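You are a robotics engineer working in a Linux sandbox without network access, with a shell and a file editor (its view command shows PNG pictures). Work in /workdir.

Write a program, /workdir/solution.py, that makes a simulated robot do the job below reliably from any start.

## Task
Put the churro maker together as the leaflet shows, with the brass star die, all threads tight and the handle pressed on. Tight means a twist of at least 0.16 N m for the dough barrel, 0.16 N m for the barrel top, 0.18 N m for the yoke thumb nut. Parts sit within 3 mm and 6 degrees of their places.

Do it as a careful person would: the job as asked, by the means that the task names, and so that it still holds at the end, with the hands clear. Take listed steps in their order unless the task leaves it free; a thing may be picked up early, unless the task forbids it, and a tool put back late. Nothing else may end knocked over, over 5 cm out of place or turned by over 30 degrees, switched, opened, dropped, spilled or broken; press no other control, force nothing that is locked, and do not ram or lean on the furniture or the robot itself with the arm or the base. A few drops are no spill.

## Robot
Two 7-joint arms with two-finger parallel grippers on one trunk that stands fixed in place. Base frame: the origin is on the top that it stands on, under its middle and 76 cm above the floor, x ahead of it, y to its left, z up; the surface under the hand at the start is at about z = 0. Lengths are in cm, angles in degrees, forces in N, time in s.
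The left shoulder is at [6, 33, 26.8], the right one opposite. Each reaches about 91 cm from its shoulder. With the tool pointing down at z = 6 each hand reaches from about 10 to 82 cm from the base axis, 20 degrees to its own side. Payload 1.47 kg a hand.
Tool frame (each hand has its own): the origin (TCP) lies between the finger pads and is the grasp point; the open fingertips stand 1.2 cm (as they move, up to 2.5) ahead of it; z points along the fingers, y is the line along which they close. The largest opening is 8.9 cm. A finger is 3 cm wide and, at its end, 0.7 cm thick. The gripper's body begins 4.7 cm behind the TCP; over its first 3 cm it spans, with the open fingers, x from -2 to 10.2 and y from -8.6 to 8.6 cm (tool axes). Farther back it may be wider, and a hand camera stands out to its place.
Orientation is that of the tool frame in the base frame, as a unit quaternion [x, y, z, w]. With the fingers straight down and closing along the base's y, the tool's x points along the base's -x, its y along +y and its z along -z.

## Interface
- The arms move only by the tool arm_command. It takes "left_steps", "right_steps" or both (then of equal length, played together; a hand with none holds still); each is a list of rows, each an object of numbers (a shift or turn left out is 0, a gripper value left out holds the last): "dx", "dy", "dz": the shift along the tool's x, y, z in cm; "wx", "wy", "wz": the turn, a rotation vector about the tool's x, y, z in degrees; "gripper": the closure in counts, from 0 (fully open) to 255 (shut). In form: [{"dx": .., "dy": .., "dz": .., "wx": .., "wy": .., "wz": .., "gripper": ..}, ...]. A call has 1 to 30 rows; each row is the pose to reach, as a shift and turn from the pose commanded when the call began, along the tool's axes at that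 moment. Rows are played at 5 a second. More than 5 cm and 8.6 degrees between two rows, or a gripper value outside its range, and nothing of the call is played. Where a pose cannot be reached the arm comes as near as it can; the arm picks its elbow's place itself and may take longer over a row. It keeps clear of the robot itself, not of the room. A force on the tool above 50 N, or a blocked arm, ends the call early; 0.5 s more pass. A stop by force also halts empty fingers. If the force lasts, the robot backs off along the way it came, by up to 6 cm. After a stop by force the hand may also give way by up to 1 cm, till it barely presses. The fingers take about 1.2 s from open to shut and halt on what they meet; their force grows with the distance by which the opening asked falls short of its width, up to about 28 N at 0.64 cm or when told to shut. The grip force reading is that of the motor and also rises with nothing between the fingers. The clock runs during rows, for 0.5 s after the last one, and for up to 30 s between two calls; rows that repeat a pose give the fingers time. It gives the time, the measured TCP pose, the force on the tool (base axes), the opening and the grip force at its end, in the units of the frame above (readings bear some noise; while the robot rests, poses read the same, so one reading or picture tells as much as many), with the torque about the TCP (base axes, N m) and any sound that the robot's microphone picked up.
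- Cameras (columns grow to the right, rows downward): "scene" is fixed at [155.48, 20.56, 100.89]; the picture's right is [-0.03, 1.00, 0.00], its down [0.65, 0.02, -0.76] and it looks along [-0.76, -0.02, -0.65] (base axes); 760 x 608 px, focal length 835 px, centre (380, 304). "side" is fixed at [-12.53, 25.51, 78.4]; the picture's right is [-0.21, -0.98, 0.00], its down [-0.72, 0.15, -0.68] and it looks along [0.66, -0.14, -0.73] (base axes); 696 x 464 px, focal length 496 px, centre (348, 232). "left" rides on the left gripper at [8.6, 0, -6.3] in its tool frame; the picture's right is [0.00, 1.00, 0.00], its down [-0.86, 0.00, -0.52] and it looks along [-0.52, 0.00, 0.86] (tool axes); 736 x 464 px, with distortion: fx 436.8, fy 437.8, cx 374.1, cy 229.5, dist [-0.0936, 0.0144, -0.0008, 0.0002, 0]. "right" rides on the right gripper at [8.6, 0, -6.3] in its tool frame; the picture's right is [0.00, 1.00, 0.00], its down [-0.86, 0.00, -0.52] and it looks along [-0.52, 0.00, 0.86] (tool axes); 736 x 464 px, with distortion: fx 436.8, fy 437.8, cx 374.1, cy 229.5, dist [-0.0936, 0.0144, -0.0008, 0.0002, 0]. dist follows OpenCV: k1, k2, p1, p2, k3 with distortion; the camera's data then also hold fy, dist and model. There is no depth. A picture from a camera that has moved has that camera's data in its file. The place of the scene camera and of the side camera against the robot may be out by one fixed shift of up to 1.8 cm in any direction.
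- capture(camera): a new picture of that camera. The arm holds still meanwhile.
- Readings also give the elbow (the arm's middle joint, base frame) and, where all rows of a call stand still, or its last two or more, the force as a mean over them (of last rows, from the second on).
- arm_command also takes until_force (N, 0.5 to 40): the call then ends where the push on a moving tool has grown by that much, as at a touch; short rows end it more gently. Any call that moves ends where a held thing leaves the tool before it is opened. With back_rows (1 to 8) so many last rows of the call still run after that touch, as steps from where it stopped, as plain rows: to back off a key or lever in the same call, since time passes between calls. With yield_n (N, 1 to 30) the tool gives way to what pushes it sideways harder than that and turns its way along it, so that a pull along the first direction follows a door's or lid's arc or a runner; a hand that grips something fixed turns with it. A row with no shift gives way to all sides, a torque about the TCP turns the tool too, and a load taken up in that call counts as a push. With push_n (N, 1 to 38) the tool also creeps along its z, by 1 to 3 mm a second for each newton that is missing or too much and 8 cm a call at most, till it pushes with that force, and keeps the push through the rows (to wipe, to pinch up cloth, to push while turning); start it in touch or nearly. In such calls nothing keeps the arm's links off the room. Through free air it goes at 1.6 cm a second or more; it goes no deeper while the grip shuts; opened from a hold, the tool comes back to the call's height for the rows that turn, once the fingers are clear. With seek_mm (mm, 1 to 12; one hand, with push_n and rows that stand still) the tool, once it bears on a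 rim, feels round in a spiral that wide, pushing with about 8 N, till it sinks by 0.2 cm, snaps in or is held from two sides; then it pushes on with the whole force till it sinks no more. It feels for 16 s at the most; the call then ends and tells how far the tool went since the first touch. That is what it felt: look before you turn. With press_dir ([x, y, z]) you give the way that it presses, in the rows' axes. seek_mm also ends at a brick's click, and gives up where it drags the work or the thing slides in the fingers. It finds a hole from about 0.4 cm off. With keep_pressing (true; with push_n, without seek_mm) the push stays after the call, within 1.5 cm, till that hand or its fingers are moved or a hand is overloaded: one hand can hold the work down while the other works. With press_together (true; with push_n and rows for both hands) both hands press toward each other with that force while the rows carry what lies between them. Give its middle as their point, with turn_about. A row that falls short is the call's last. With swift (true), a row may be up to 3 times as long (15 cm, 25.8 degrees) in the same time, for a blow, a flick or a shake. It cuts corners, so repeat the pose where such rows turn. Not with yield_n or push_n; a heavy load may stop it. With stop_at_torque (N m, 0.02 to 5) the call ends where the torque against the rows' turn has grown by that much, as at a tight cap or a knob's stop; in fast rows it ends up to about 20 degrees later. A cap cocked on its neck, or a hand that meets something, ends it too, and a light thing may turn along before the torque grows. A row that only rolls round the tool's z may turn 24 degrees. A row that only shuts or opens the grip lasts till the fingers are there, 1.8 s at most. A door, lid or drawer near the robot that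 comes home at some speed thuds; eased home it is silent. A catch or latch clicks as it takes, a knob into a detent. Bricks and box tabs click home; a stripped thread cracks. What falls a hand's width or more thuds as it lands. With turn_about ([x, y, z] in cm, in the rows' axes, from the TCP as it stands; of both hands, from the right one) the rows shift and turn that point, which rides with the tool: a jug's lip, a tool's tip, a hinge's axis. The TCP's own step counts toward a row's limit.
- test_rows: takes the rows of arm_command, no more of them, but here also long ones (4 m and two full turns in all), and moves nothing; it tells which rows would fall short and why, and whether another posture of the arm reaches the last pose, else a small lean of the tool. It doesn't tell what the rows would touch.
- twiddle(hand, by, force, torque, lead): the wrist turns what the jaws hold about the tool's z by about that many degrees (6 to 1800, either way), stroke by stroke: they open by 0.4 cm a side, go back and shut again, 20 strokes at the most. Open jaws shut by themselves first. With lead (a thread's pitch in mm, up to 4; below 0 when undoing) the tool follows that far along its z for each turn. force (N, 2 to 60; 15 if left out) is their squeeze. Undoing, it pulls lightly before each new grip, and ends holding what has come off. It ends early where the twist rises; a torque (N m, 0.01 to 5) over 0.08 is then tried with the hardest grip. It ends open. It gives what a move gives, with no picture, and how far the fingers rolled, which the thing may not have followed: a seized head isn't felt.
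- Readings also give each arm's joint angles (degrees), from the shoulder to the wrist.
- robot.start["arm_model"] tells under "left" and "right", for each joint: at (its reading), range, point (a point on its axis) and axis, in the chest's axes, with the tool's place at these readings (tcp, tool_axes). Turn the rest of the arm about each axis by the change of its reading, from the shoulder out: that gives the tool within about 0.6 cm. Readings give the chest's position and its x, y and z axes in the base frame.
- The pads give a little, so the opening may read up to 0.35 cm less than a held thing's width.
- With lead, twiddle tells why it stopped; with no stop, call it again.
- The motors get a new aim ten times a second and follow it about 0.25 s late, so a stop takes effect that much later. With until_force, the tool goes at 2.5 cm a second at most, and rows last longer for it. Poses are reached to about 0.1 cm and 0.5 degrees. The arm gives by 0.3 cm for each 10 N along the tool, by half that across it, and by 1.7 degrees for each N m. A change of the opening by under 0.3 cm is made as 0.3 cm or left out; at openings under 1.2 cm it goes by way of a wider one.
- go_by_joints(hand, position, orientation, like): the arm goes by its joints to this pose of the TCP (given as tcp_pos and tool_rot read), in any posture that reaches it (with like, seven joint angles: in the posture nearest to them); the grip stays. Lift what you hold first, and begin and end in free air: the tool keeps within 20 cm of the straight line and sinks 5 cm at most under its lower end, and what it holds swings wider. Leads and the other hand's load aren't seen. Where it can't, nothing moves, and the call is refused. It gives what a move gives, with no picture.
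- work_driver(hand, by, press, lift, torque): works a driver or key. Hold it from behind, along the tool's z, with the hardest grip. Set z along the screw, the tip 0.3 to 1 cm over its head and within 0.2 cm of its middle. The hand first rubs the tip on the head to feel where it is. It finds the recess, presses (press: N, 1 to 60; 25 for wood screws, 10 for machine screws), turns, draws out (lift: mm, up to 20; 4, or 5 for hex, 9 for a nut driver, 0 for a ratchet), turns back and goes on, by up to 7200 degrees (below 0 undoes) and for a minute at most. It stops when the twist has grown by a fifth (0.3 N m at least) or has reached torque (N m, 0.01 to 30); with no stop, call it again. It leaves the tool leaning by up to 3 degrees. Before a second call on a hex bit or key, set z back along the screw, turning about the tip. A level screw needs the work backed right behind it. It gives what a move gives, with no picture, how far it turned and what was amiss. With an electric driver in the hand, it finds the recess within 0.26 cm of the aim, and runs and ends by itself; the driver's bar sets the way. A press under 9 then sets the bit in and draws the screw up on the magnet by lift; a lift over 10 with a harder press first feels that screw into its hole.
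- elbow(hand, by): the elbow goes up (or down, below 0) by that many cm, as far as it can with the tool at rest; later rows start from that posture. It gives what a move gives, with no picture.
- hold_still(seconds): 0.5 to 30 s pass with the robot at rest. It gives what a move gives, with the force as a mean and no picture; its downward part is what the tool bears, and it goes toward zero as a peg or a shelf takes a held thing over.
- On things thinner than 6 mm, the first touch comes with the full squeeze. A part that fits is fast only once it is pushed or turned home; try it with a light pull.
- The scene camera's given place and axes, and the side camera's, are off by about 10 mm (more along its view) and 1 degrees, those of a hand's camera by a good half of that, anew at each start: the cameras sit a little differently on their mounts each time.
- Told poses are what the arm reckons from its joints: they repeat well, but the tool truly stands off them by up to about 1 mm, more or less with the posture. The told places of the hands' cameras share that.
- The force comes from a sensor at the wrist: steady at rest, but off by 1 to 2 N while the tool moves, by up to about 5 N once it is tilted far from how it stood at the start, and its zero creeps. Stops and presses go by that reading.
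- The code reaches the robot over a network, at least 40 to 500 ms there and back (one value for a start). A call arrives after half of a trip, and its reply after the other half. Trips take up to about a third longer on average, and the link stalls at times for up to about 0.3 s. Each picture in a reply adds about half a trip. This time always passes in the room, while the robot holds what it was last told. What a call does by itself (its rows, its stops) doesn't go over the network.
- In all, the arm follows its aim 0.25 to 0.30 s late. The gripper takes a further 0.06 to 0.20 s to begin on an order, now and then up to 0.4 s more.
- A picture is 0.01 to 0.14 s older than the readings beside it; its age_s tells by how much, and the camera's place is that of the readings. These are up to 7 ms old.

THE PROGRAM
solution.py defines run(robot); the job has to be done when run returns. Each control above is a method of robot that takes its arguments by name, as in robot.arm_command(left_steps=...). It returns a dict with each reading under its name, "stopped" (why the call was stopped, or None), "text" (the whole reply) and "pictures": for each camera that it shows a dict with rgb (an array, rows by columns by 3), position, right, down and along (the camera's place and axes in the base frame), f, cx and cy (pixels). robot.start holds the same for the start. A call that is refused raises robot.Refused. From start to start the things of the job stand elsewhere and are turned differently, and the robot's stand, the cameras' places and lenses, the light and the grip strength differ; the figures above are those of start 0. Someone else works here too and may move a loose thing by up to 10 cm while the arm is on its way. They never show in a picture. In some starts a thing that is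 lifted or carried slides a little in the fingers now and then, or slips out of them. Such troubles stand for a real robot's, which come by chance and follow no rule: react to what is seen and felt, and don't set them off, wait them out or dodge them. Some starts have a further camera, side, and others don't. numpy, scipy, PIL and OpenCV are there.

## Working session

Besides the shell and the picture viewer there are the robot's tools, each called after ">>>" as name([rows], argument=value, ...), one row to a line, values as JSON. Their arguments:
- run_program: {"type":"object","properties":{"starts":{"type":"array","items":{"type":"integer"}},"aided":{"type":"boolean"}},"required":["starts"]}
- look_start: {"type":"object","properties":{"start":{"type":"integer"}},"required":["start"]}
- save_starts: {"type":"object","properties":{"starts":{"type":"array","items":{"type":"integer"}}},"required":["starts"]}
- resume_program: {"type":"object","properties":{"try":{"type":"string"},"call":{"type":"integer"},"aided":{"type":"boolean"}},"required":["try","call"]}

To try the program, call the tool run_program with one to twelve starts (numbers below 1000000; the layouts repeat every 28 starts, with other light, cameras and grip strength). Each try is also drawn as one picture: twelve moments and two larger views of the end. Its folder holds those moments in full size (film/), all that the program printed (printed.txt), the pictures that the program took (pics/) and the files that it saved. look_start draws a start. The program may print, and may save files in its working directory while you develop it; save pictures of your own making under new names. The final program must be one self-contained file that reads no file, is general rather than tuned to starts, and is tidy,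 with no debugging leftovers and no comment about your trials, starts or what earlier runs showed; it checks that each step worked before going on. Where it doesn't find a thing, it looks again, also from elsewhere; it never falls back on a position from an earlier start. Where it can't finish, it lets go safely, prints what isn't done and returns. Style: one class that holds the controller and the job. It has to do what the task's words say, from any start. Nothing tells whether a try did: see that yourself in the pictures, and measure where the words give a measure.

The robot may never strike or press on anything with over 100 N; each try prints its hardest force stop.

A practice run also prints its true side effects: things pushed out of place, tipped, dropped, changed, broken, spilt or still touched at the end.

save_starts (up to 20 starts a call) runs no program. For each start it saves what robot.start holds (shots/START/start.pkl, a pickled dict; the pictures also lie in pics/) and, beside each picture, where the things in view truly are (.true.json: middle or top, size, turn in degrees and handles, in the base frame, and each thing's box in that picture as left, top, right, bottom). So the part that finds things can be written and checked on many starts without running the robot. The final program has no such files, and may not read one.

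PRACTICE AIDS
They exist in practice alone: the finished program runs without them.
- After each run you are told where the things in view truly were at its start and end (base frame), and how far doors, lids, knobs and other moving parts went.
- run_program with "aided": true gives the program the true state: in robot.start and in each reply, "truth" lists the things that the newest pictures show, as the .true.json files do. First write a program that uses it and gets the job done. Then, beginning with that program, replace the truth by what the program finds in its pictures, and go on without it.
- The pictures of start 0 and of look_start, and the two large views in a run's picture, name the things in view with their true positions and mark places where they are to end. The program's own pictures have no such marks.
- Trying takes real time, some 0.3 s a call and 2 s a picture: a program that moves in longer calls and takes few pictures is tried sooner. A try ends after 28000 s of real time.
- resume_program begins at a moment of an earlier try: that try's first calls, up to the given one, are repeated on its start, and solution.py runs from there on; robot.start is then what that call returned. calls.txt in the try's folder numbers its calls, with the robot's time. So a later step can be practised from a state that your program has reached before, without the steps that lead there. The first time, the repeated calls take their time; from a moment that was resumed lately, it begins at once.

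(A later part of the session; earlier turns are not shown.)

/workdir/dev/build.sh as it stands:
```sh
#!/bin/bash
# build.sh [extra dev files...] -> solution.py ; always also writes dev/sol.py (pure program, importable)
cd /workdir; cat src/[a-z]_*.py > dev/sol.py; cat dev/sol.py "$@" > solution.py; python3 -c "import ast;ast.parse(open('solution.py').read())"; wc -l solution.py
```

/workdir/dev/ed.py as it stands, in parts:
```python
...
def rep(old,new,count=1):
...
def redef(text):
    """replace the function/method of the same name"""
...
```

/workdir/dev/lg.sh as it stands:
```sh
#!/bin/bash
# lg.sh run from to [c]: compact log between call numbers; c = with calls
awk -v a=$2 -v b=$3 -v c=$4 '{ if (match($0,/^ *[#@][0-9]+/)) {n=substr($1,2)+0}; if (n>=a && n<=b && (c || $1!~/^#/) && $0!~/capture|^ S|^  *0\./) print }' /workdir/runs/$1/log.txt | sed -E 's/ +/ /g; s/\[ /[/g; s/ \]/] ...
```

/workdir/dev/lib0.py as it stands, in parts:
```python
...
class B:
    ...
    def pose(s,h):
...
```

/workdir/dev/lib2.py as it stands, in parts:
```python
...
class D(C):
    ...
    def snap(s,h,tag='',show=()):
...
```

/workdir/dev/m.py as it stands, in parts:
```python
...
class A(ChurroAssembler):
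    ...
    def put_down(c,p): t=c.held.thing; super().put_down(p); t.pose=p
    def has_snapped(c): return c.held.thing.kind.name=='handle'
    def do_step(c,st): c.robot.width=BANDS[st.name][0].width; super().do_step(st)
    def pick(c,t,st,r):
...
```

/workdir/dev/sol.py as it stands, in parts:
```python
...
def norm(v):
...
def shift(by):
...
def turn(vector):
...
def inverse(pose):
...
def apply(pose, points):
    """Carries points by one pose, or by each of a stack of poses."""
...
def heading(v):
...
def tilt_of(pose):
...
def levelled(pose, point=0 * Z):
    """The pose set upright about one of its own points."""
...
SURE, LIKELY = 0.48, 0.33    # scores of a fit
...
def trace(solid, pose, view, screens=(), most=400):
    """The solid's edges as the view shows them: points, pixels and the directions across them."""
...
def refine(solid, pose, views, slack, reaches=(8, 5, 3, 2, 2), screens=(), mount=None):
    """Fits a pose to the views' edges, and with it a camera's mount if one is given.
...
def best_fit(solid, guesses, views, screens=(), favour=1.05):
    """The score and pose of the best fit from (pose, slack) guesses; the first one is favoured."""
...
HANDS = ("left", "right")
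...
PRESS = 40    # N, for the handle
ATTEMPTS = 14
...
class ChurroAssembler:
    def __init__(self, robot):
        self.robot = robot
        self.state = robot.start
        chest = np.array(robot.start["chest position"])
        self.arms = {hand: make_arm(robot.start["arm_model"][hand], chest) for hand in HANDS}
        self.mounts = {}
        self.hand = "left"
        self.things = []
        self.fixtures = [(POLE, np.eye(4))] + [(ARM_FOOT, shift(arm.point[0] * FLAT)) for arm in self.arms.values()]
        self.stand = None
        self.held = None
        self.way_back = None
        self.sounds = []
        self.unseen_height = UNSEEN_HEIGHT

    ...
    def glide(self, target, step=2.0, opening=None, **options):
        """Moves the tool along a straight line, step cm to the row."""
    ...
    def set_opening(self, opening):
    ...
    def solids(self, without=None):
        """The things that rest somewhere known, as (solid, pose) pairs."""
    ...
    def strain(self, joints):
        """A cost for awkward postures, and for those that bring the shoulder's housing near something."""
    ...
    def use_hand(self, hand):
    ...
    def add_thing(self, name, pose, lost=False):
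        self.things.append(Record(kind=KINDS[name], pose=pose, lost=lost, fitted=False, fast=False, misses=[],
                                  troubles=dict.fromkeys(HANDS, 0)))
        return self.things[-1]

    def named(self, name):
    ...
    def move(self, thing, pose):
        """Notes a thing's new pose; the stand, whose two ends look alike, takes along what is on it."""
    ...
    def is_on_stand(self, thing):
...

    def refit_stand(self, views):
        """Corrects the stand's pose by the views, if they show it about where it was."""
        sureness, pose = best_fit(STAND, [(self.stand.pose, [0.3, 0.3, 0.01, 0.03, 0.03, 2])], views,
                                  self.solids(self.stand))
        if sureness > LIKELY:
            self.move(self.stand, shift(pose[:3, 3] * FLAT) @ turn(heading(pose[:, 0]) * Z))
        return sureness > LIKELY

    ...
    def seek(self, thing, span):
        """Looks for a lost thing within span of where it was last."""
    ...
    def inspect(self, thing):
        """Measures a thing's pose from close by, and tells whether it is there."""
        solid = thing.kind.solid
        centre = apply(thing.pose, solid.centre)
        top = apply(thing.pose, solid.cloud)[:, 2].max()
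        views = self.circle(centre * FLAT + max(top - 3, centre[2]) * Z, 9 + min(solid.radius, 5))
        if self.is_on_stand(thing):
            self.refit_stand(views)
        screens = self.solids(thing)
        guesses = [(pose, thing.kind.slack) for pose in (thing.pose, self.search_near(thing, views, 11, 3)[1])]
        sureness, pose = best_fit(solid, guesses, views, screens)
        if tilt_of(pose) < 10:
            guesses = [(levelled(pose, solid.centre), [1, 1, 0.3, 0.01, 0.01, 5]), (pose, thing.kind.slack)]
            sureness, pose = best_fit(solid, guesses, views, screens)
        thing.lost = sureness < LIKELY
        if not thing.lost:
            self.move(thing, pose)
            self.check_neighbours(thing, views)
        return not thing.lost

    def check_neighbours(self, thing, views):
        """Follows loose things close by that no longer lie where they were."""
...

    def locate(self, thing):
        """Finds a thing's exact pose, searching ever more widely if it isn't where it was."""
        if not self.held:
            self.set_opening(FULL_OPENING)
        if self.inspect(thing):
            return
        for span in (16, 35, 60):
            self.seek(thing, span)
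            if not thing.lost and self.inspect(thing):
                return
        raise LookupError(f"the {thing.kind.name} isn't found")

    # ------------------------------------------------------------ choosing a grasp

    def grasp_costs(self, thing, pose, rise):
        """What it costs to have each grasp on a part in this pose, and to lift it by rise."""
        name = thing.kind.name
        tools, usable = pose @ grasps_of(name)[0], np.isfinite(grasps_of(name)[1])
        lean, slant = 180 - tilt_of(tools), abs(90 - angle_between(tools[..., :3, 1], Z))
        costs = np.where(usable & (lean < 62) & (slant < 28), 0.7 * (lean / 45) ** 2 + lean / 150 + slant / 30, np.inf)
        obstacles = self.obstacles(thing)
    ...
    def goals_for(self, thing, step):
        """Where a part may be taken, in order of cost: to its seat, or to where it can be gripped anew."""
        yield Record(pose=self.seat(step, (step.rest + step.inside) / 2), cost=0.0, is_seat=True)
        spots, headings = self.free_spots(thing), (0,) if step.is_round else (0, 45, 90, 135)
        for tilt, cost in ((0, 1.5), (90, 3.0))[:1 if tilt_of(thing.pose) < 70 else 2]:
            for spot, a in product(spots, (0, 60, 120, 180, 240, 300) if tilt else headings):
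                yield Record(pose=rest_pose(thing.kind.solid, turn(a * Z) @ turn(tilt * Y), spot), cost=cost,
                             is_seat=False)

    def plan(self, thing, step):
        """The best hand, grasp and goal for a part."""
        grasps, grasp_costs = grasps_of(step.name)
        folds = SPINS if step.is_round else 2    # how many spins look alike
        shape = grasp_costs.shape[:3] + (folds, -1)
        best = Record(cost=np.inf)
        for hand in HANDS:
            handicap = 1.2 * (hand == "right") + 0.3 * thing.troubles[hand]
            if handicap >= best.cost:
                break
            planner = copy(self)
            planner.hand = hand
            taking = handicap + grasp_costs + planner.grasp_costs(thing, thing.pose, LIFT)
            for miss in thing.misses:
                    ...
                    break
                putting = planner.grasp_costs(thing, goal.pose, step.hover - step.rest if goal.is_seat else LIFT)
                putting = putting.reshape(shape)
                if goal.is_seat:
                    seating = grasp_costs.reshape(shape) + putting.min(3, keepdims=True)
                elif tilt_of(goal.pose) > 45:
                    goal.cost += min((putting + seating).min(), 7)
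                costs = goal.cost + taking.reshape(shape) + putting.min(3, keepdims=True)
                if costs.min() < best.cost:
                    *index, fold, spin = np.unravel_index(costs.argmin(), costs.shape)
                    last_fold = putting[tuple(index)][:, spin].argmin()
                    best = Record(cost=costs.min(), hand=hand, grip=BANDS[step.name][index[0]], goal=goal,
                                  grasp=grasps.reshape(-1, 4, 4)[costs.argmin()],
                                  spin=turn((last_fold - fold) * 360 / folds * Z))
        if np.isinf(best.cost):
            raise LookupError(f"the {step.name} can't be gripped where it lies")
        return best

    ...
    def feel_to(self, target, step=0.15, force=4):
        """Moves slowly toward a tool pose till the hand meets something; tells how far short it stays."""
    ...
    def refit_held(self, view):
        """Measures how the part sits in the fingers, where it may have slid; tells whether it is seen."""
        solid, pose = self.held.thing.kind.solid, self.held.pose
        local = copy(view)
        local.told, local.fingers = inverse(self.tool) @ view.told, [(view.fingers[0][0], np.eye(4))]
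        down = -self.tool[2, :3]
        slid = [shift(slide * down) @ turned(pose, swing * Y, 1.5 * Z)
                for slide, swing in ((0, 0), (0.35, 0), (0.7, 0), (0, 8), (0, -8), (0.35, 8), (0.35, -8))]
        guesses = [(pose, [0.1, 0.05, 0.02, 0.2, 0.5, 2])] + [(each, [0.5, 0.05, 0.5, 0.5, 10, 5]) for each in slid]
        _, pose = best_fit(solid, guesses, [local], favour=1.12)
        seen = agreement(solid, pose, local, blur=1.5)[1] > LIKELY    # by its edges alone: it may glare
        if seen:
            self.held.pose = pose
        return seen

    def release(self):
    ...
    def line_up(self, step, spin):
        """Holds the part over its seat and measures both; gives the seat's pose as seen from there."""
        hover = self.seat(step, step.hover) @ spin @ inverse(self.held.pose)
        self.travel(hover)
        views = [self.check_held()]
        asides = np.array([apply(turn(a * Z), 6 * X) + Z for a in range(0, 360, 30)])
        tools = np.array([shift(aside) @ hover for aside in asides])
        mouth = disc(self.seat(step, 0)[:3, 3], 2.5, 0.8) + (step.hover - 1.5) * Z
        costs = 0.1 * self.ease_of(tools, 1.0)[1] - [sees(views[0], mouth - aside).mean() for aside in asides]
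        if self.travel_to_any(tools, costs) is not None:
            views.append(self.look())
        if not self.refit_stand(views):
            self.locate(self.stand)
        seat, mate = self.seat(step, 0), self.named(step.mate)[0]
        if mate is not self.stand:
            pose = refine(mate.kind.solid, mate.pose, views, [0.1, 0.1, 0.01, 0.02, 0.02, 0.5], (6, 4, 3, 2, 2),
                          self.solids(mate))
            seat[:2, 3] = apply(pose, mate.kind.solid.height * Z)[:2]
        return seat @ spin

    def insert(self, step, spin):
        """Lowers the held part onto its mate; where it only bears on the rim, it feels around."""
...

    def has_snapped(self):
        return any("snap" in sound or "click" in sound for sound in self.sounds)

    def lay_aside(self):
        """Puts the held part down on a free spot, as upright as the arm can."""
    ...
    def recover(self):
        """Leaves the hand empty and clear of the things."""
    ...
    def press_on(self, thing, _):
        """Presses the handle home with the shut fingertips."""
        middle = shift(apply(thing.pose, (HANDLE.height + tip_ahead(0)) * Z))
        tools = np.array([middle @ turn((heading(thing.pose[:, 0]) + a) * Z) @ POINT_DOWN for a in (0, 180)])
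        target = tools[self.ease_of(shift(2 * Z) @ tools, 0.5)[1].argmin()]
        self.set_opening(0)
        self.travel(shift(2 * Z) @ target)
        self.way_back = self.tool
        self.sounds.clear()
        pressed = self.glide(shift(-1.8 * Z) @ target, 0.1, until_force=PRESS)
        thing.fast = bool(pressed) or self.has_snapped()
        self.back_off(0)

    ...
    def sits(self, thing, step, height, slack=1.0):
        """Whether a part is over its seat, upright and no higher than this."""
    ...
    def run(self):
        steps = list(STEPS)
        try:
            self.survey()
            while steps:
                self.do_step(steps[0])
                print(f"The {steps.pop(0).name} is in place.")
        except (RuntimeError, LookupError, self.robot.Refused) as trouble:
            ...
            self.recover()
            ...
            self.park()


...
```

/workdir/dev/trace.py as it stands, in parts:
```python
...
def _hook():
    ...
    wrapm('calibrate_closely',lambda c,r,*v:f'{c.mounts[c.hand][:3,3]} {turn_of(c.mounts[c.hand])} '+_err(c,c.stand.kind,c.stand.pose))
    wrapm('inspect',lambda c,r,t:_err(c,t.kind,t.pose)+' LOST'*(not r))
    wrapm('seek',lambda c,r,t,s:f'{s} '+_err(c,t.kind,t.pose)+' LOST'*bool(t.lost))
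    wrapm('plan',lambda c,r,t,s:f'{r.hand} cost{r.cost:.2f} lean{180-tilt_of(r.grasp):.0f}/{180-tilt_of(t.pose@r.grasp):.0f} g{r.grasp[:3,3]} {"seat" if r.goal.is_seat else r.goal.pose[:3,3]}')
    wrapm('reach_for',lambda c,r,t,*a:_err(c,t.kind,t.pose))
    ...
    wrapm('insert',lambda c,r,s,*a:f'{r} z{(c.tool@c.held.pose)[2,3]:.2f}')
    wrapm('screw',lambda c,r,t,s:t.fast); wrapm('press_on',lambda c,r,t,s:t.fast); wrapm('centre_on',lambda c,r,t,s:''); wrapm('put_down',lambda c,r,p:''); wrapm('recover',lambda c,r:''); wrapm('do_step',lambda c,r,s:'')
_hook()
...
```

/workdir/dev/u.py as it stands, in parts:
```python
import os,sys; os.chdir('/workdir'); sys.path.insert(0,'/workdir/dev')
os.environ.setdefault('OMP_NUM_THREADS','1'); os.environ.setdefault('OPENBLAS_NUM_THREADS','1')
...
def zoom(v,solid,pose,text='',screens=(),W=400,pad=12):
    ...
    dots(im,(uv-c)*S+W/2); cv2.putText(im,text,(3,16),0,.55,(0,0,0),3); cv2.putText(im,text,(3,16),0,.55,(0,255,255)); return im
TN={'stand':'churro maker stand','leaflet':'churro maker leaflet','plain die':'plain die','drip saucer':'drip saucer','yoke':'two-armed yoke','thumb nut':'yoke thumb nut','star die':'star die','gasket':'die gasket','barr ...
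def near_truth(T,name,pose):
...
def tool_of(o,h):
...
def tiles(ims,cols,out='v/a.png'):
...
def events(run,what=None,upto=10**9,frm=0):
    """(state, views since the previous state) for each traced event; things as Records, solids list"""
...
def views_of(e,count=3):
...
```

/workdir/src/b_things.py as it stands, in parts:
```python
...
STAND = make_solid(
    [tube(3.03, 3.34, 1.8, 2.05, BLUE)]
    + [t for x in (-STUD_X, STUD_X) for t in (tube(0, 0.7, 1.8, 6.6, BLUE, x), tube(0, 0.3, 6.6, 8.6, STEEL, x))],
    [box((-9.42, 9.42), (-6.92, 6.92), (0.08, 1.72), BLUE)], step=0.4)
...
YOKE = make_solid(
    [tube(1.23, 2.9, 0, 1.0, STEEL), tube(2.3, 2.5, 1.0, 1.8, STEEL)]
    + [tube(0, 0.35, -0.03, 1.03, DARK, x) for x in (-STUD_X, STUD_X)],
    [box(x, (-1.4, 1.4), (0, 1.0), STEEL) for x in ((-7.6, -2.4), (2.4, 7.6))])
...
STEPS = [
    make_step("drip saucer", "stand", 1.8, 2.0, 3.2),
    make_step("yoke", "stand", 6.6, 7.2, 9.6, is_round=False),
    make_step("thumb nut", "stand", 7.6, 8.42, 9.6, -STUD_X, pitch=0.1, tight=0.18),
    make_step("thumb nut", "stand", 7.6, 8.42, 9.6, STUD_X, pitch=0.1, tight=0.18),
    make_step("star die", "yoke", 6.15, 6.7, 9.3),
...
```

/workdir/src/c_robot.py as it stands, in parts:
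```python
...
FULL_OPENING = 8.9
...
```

```bash
cd /workdir && dev/lg.sh 016_start60 75 250 | cut -c1-140 | head -16; grep -c . runs/016_start60/log.txt; for d in runs/016_*; do awk -v s=${d##*start} '/line_up/{a=substr($1,2)} /insert:/{printf "%d ",(substr($1,2)-a)} END{print " <"s}' $d/log.txt; done
```

```text
@81 inspect: yoke err[-. -.01 .01] [.57 .76 .76 .55]
@81 plan: left cost2.12 lean30/30 g[.14 -.14 2.64] seat
@90 held: [1.11 -.02 2.42] ax[-28.94 -.3] yoke tilt.2 rel[-.11 -.01 9.69] err[-.09 .11 -.01] ttilt1 [.66]
@92 line_up: seat[43.78 30.78] off[. .] [.66 .63]
@94 held: [1.09 -.03 2.41] ax[-29.05 -.34] yoke tilt.3 rel[-.04 -.05 9.62] err[-.12 .11 .02] ttilt1 [.66]
@148 held: [1.18 -.02 2.34] ax[-31.11 .] yoke tilt2.5 rel[.09 -.07 9.6] err[-.05 .08 .1] ttilt4 [.67]
@150 line_up: seat[43.82 30.82] off[. .] [.67 .67]
@152 held: [1.16 -.01 2.33] ax[-31.07 .13] yoke tilt.1 rel[. -.04 9.59] err[-.05 .09 .09] ttilt1 [.68]
@204 insert: False z9.58 [.66 .63 .66 .67 .67 .68]
Trying again: the yoke didn't go onto the stand.
@207 held: [1.18 .01 2.33] ax[-30.84 -.19] yoke tilt.3 err[-.1 .09 .05] ttilt1 [.65]
@211 put_down: [.65]
@212 plan: left cost.62 lean0/0 g[-. . 2.27] seat
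@219 inspect: yoke err[-.08 -.03 .06] [.58 .75 .77 .7]
@219 plan: left cost.67 lean0/0 g[-. . 2.33] seat
@228 held: [.03 .01 2.38] ax[-.09 -.11] yoke rel[-.08 -.04 9.65] err[-.02 .04 .05] [.62]
1077
4 4 4  <56
4 4 4 4 5 4 4 6 6 4  <57
4 4 10 4 5 5 4 6 6  <59
4 54 4 10 4 5 5 5 14  <60
4 7 7 4 5 4 5 6 6 4  <63
4 4 4 4 5 5 5 13 6 4  <65
4 7 10 16  <68
4 4 4 4 5 5 7  <72
4 4 13 25 5 5 8 6 6 4  <73
4 7 4 4 5 4 5 6 6 4  <80
```

```bash
cd /workdir && dev/lg.sh 016_start60 95 112 c | grep row | cut -c1-80; grep -E "calibrate_closely" runs/016_start60/log.txt | cut -c1-170; cat > /tmp/a8.py <<'E'
import sys,re; sys.path.insert(0,'/workdir/dev')
from u import *
for e in events('016_start60',['refit_held'],upto=236,frm=90):
    v=views_of(e,1)[0]; T={t['name']:t for t in v.truth}; y=T['two-armed yoke']; s=T.get('churro maker stand')
    if s:
        P=tool_of(v.state,'left')@e.held[1]; S=e.things[0].pose
        print(e.n,'true off',np.subtract(y['centre'],s['centre'])[:2],y['yaw'],s['yaw'],y['tilt'],'| mine',heading(P[:,0]).round(2),heading(S[:,0]).round(2),'stand err',S[:2,3]-s['centre'][:2],'toolx',heading(tool_of(v.state,'left')[:,0]).round())
E
python3 /tmp/a8.py
```

```text
 #96 arm l p[44.11,30.71,11.23] F[.0,.2,-1.4] Tz.0 w5.65/23.8  row 8 : th
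 #99 arm l p[43.98,30.69,11.08] F[.0,-.6,-.3] Tz.03 w5.65/23.8  row 6 : th
 #102 arm l p[44.09,30.68,11.09] F[-.3,.0,-.2] Tz.02 w5.65/23.1  row 4 : th
 #105 arm l p[44.02,30.78,11.16] F[-2.2,-1.1,.1] Tz-.01 w5.65/22.7  row 4 : th
 #108 arm l p[44.13,30.65,11.39] F[-2.4,-1.4,-.8] Tz-.01 w5.65/23.5  row 4 : th
 #111 arm l p[44.01,30.78,11.14] F[.1,.1,-.7] Tz.06 w5.65/22.7  row 6 : th
@36 t51 calibrate_closely: [-0.12  0.42  0.44] [-0.06 -0.52 -0.09] stand at[43.67 30.77  4.35] tilt0.0 rel[-0. -0.  0.] err[-0.13  0.07 -0.05] ttilt0 []
@42 t67 calibrate_closely: [-0.16  0.36  0.43] [-0.24 -0.42 -0.14] stand at[43.69 30.78  4.35] tilt0.1 rel[0. 0. 0.] err[-0.11  0.08 -0.05] ttilt0 []
90 true off [-0.1 -0.1] -142.0 41.0 1 | mine 40.3 40.64 stand err [-0.11  0.08] toolx -5.0
94 true off [ 0.1 -0.1] -142.0 41.0 1 | mine 40.25 40.71 stand err [-0.02  0.08] toolx -4.0
148 true off [ 0.1 -0.1] -141.0 41.0 4 | mine 41.12 40.71 stand err [-0.02 -0.02] toolx -4.0
152 true off [ 0.1 -0.1] -141.0 41.0 1 | mine 40.75 40.72 stand err [0.02 0.02] toolx -5.0
207 true off [-7.3 14.9] -142.0 41.0 1 | mine 39.45 40.72 stand err [0.02 0.02] toolx -5.0
228 true off [ 0.  -0.1] 40.0 41.0 0 | mine -139.75 40.72 stand err [0.02 0.02] toolx -109.0
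232 true off [0.1 0. ] 41.0 41.0 0 | mine -139.08 40.82 stand err [-0.03  0.02] toolx -109.0
```

```bash
cd /workdir && cat > /tmp/a9.py <<'E'
import sys,re; sys.path.insert(0,'/workdir/dev')
from u import *
ims=[]
for e in events('016_start60',['refit_held','reach_for'],upto=153,frm=82):
    v=views_of(e,1)[0]; T=tool_of(v.state,'left'); y=[t for t in v.truth if 'armed' in t['name']][0]
    if not e.held: print(e.n,y['yaw'],[heading(t.pose[:,0]) for t in e.things if t.kind.name=='yoke']); continue
    local=copy(v); local.told,local.fingers=inverse(T)@v.told,[(v.fingers[0][0],np.eye(4))]; o=[]
    for a,sl in ((0,[0.1,0.05,0.02,0.2,0.5,2]),(0,[.3,.05,.3,3,5,5]),(-2.5,[.3,.05,.3,3,5,5]),(2.5,[.3,.05,.3,3,5,5])):
        s,p=best_fit(YOKE,[(e.held[1]@turn(a*Z),sl)],[local]); o+=[s,heading((T@p)[:,0])]
    print(e.n,y['yaw'],np.array(o))
    if e.n==94: ims=[zoom(v,YOKE,T@e.held[1],W=560),zoom(v,STAND,e.things[0].pose,screens=[(YOKE,T@e.held[1])],W=560)]
tiles(ims,2)
E
python3 /tmp/a9.py
```

```text
85 173.0 [np.float64(-7.111418855491976)]
90 -142.0 [ 0.64 40.17  0.67 39.95  0.63 37.96  0.66 40.01]
94 -142.0 [ 0.65 40.15  0.66 39.27  0.61 38.11  0.67 40.13]
148 -141.0 [ 0.67 41.21  0.68 40.68  0.63 39.34  0.68 41.64]
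152 -141.0 [ 0.68 40.74  0.68 39.99  0.62 37.84  0.7  41.11]
```

View /workdir/v/a.png

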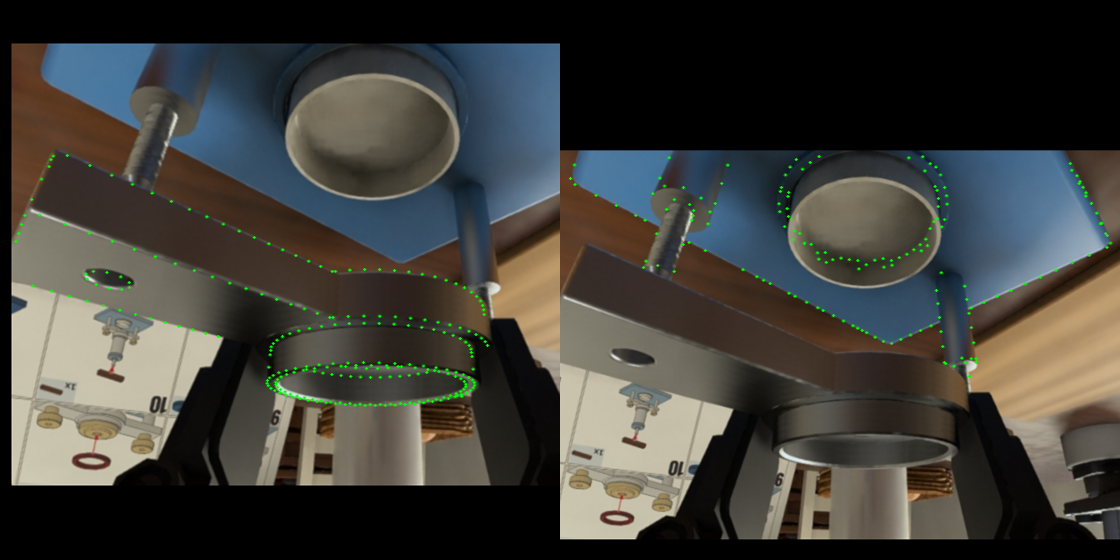

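```bash
cd /workdir && python3 - <<'E'
import sys; sys.path.insert(0,'/workdir/dev')
from ed import *
rep('''fast=False, misses=[],
                                  troubles=dict.fromkeys(HANDS, 0)))''','''fast=False, offers=0,
                                  misses=[], troubles=dict.fromkeys(HANDS, 0)))''')
rep('''        """Measures a thing's pose from close by, and tells whether it is there."""''','''        """Measures a thing's pose from close by, and tells how sure it is that the thing is there."""''')
rep('''            self.check_neighbours(thing, views)
        return not thing.lost
''','''            self.check_neighbours(thing, views)
        return sureness
''')
redef('''
    def locate(self, thing):
        """Finds a thing's exact pose; unless it is where it was or plainly seen, it searches ever more widely."""
        if not self.held:
            self.set_opening(FULL_OPENING)
        last, was_lost = thing.pose, thing.lost
        sureness, pose = self.inspect(thing), thing.pose
        moved = was_lost or norm(apply(pose - last, thing.kind.solid.centre)) > 1.5
        for span in (16, 35, 60):
            if sureness > (SURE if moved else LIKELY):
                break
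            self.move(thing, last)
            thing.lost = moved = True
            self.seek(thing, span)
            if not thing.lost:
                sureness, pose = max((sureness, pose), (self.inspect(thing), thing.pose), key=lambda fit: fit[0])
        if sureness < LIKELY:
            raise LookupError(f"the {thing.kind.name} isn't found")
        self.move(thing, pose)
''')
rep('''        yield Record(pose=self.seat(step, (step.rest + step.inside) / 2), cost=0.0, is_seat=True)''',
'''        unwieldy = tilt_of(thing.pose) > 45 and thing.kind.solid.height > 5    # better stood on the table first
        yield Record(pose=self.seat(step, (step.rest + step.inside) / 2), cost=4.0 * unwieldy, is_seat=True)''')
rep('''"""Where a part may be taken, in order of cost: to''','''"""Where a part may be taken: to''')
rep('''    def plan(self, thing, step):
        """The best hand, grasp and goal for a part."""''','''    def plan(self, thing, step, aside=False):
        """The best hand, grasp and goal for a part; the cost is endless if there is none."""''')
rep('best = Record(cost=np.inf)','best = Record(cost=np.inf, hand=self.hand)')
rep('if costs.min() < best.cost:','if costs.min() < best.cost and not (aside and goal.is_seat):')
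rep('''        if np.isinf(best.cost):
            raise LookupError(f"the {step.name} can't be gripped where it lies")
''','')
rep('''        if not self.refit_stand(views):
            self.locate(self.stand)
        seat, mate = self.seat(step, 0), self.named(step.mate)[0]
        if mate is not self.stand:
            pose = refine(mate.kind.solid, mate.pose, views, [0.1, 0.1, 0.01, 0.02, 0.02, 0.5], (6, 4, 3, 2, 2),
                          self.solids(mate))
            seat[:2, 3] = apply(pose, mate.kind.solid.height * Z)[:2]
''','''        if not self.refit_stand(views) and self.is_in_sight(self.stand, views):
            self.locate(self.stand)
        seat, mate = self.seat(step, 0), self.named(step.mate)[0]
        if mate is not self.stand:
            pose = mate.pose
            if self.is_in_sight(mate, views):
                pose = refine(mate.kind.solid, pose, views, [0.1, 0.1, 0.01, 0.02, 0.02, 0.5], (6, 4, 3, 2, 2),
                              self.solids(mate))
            seat[:2, 3] = apply(pose, mate.kind.solid.height * Z)[:2]
''')
rep('''    def refit_stand(self, views):''','''    def is_in_sight(self, thing, views):
        """Whether enough of a thing would show in these views to tell where it is."""
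        return sum(trace(thing.kind.solid, thing.pose, view, self.solids(thing)).share for view in views) > 0.3

    def refit_stand(self, views):''')
rep('''for slide, swing in ((0, 0), (0.35, 0), (0.7, 0), (0, 8), (0, -8), (0.35, 8), (0.35, -8))]''',
'''for slide, swing in [(0.7, 0), *product((0, 0.35), (0, 8, -8, 17, -17))]]''')
redef('''
    def carry(self, thing, step, aside=False):
        """Takes a part to its seat, or to where it can be gripped better."""
        plan = self.plan(thing, step, aside)
        if plan.hand != self.hand:
            self.use_hand(plan.hand)
            self.locate(thing)
            plan = self.plan(thing, step, aside)
            self.use_hand(plan.hand)
        if np.isinf(plan.cost):
            if aside or not self.make_room(thing, step):
                thing.lost = True
                raise RuntimeError(f"the {step.name} can't be gripped where it seems to lie")
            return
        self.pick(thing, step, plan)
        if not plan.goal.is_seat:
            return self.put_down(plan.goal.pose @ plan.spin)
        thing.offers += 1
        self.sounds.clear()
        if not self.insert(step, plan.spin):
            raise RuntimeError(f"the {step.name} didn't go onto the {step.mate}")
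        if step.name == "handle" and not self.has_snapped():
            self.feel_to(shift(-1.0 * Z) @ self.tool, 0.1, PRESS)
        thing.fast = step.name == "handle" and self.has_snapped()
        self.release()

    def make_room(self, thing, step):
        """Takes away a loose part that keeps the fingers from this one; tells whether there was one."""
        steps = {each.name: each for each in STEPS}
        loose = [other for other in self.things
                 if other.kind.name in steps and not (other is thing or other.fitted or other.lost)]
        for other in sorted(loose, key=lambda each: norm((each.pose - thing.pose)[:3, 3]))[:3]:
            planner = copy(self)
            planner.things = [each for each in self.things if each is not other]
            if np.isfinite(planner.plan(thing, step).cost):
                self.locate(other)
                self.carry(other, steps[other.kind.name], aside=True)
                return True
        return False
''')
redef('''
    def do_step(self, step, thing):
        """Works on a part, looking afresh after each action, till it is seen in its place and fast."""
        thing.fitted = False
        for _ in range(ATTEMPTS):
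            try:
                self.advance(step, thing)
            except RuntimeError as trouble:
                print(f"Trying again: {trouble}.")
                thing.troubles[self.hand] += 1
                self.recover()
            if thing.fitted:
                self.last_done = step, thing
                return
        raise LookupError(f"the {step.name} didn't get into its place")
''')
rep('''    def do_step(self, step, thing):''','''    def advance(self, step, thing):
        """Looks at a part and does what comes next for it."""
        fasten = self.screw if step.pitch else {"gasket": self.centre_on, "handle": self.press_on}.get(step.name)
        is_gasket = step.name == "gasket"
        if not (self.is_on_stand(thing) or thing.lost):
            self.use_hand(self.plan(thing, step).hand)
        self.locate(thing)
        if (thing.fast or not fasten) and self.sits(thing, step, step.seat + 0.05):
            thing.pose, thing.fitted = shift((step.seat - thing.pose[2, 3]) * Z) @ levelled(thing.pose), True
        elif thing.fast and not is_gasket:
            raise LookupError(f"the {step.name} is fast, but not in its place")
        elif fasten and not thing.fast and self.sits(thing, step, step.rest + 0.15, 1 + is_gasket):
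            fasten(thing, step)
        elif thing.offers and not self.is_on_stand(thing) and self.last_done and not self.last_done[0].pitch:
            thing.offers = 0
            self.do_step(*self.last_done)    # the failed offer may have upset the part below
        else:
            self.carry(thing, step, aside=thing.offers > 1 and self.is_on_stand(thing))

    def do_step(self, step, thing):''')
rep('''                self.do_step(steps[0])
''','''                step = steps[0]
                parts = [each for each in self.named(step.name) if not each.fitted]
                self.do_step(step, min(parts, key=lambda part: (part.lost, norm((part.pose - self.seat(step, 0))[:3, 3]))))
''')
rep('''        self.held = None
        self.way_back = None
''','''        self.held = None
        self.last_done = None
        self.way_back = None
''')
E
sed -i 's/def do_step(c,st): c.robot.width=BANDS\[st.name\]\[0\].width; super().do_step(st)/def do_step(c,st,t): c.robot.width=BANDS[st.name][0].width; super().do_step(st,t)/' dev/m.py
sed -i "s/wrapm('do_step',lambda c,r,s:'')/wrapm('do_step',lambda c,r,*s:'')/; s/_err(c,t.kind,t.pose)+' LOST'\*(not r))/f'={r:.2f} '+_err(c,t.kind,t.pose)+' LOST'*bool(t.lost))/; s/wrapm('plan',lambda c,r,t,s:f'/wrapm('plan',lambda c,r,t,*s:'NONE' if np.isinf(r.cost) else f'/" dev/trace.py
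dev/build.sh; (python3 dev/m.py 29 31 32 37 44 & python3 dev/m.py 45 49 50 55; wait) | grep -v mock | sed -E 's/ [a-z ]+:l[01]\.[0-9] [0-9]+\/[0-9]+ \|//g' | cut -c1-330
```

```text
1749 solution.py
45 sim829 cpu100 mb nut:l6.6 90/1* | mb nut:l3.1 60/30 | gasket:l2.0 15/15 | barrel:l6.9 105/11* | barrel:l4.3 45/45* | handle:l0.6 0/0
49 sim796 cpu78 mb nut:l6.6 105/16* | mb nut:l2.8 45/45 | ar die:l2.4 15/15 | gasket:l2.0 15/15 | barrel:l4.8 60/34* | handle:l0.1 0/0
50 sim805 cpu66 ar die:l3.2 45/3* | gasket:l2.6 30/30 | barrel:l4.6 45/49* | handle:l6.8 45/45
55 sim831 cpu105 ar die:l2.2 15/34 | gasket:l2.0 15/15 | barrel:l4.2 45/48* | lunger:l9.0 120/28* | lunger:l4.2 45/45* | handle:l0.8 15/15
29 sim725 cpu45 ar die:l2.3 15/34 | gasket:l2.0 15/15 | el top:l3.4 45/45 | handle:l0.1 0/0
31 sim717 cpu39 mb nut:l2.4 45/21 | gasket:l2.0 15/15 | handle:l2.2 30/30
32 sim781 cpu63 yoke:l2.1 30/30 | ar die:l2.2 15/32 | gasket:l2.0 15/15 | barrel:l4.5 45/51* | handle:l1.2 15/20
37 sim835 cpu113 gasket:l2.0 15/15 | barrel:l4.5 45/49* | lunger:l7.1 105/10* | lunger:l4.4 45/45* | handle:l0.1 0/0
44 sim851 cpu121 mb nut:l3.0 30/30 | gasket:l2.0 15/15 | barrel:l4.7 60/33* | lunger:l10.9 120/23* | lunger:l4.4 60/30* | handle:l0.2 0/0
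```

```bash
cd /workdir && python3 - <<'E'
import sys; sys.path.insert(0,'/workdir/dev')
from ed import *
rep('''        if step.name == "handle" and not self.has_snapped():
            self.feel_to(shift(-1.0 * Z) @ self.tool, 0.1, PRESS)
        thing.fast = step.name == "handle" and self.has_snapped()
''','')
rep('''        self.sounds.clear()
        pressed = self.glide(shift(-1.8 * Z) @ target, 0.1, until_force=PRESS)
        thing.fast = bool(pressed) or self.has_snapped()
''','''        self.glide(shift(-1.8 * Z) @ target, 0.1, until_force=PRESS)
        thing.fast = any("snap" in sound or "click" in sound for sound in self.sounds)
''')
rep('''    def has_snapped(self):
        return any("snap" in sound or "click" in sound for sound in self.sounds)

''','')
rep('"""Presses the handle home with the shut fingertips."""','"""Presses on the handle with the shut fingertips; it is home once it has been heard to snap."""')
rep('''                self.last_done = step, thing
''','''                self.last_done, thing.offers = (step, thing), 0
''')
E
sed -i "s/    def has_snapped(c).*/    def press_on(c,t,s): c.sounds.append('snap'); super().press_on(t,s)/" dev/m.py; grep -h -B2 -A1 snap runs/016_*/log.txt | grep -E "snap" | cut -c1-150; python3 dev/m.py 31 | tail -1 | cut -c1-60,250-; dev/build.sh dev/rec.py dev/trace.py
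```

```text
  #573 arm l t1014 p[53.37,36.57,27.52] q[-9,-1,4,110,0,70,28] F[-14.1,-2.6,36.5] Tz0.01 w0.0/22.2  heard: snap
  #685 arm l t1455 p[47.08,17.5,25.71] q[18,-6,2,119,2,68,-125] F[-2.4,2.2,17.2] Tz0.04 w2.21/27.4  heard: snap
  #602 arm l t1082 p[46.37,24.51,25.7] q[9,-12,2,125,0,67,-122] F[-2.2,-0.1,15.8] Tz0.02 w2.2/26.5  heard: snap
  #704 arm l t1238 p[51.44,11.74,27.58] q[18,4,7,104,0,71,-120] F[-9.6,4.7,39.3] Tz0.05 w0.0/21.6  heard: snap
  #652 arm l t1182 p[51.43,31.03,27.5] q[0,-5,2,115,0,69,-113] F[-9.1,-0.8,36.2] Tz0.0 w0.0/21.5  heard: snap
31 sim740 cpu45 saucer:l0.2 0/0 | yoke:l1.0 0/0 | mb nut:l2.
1815 solution.py
```

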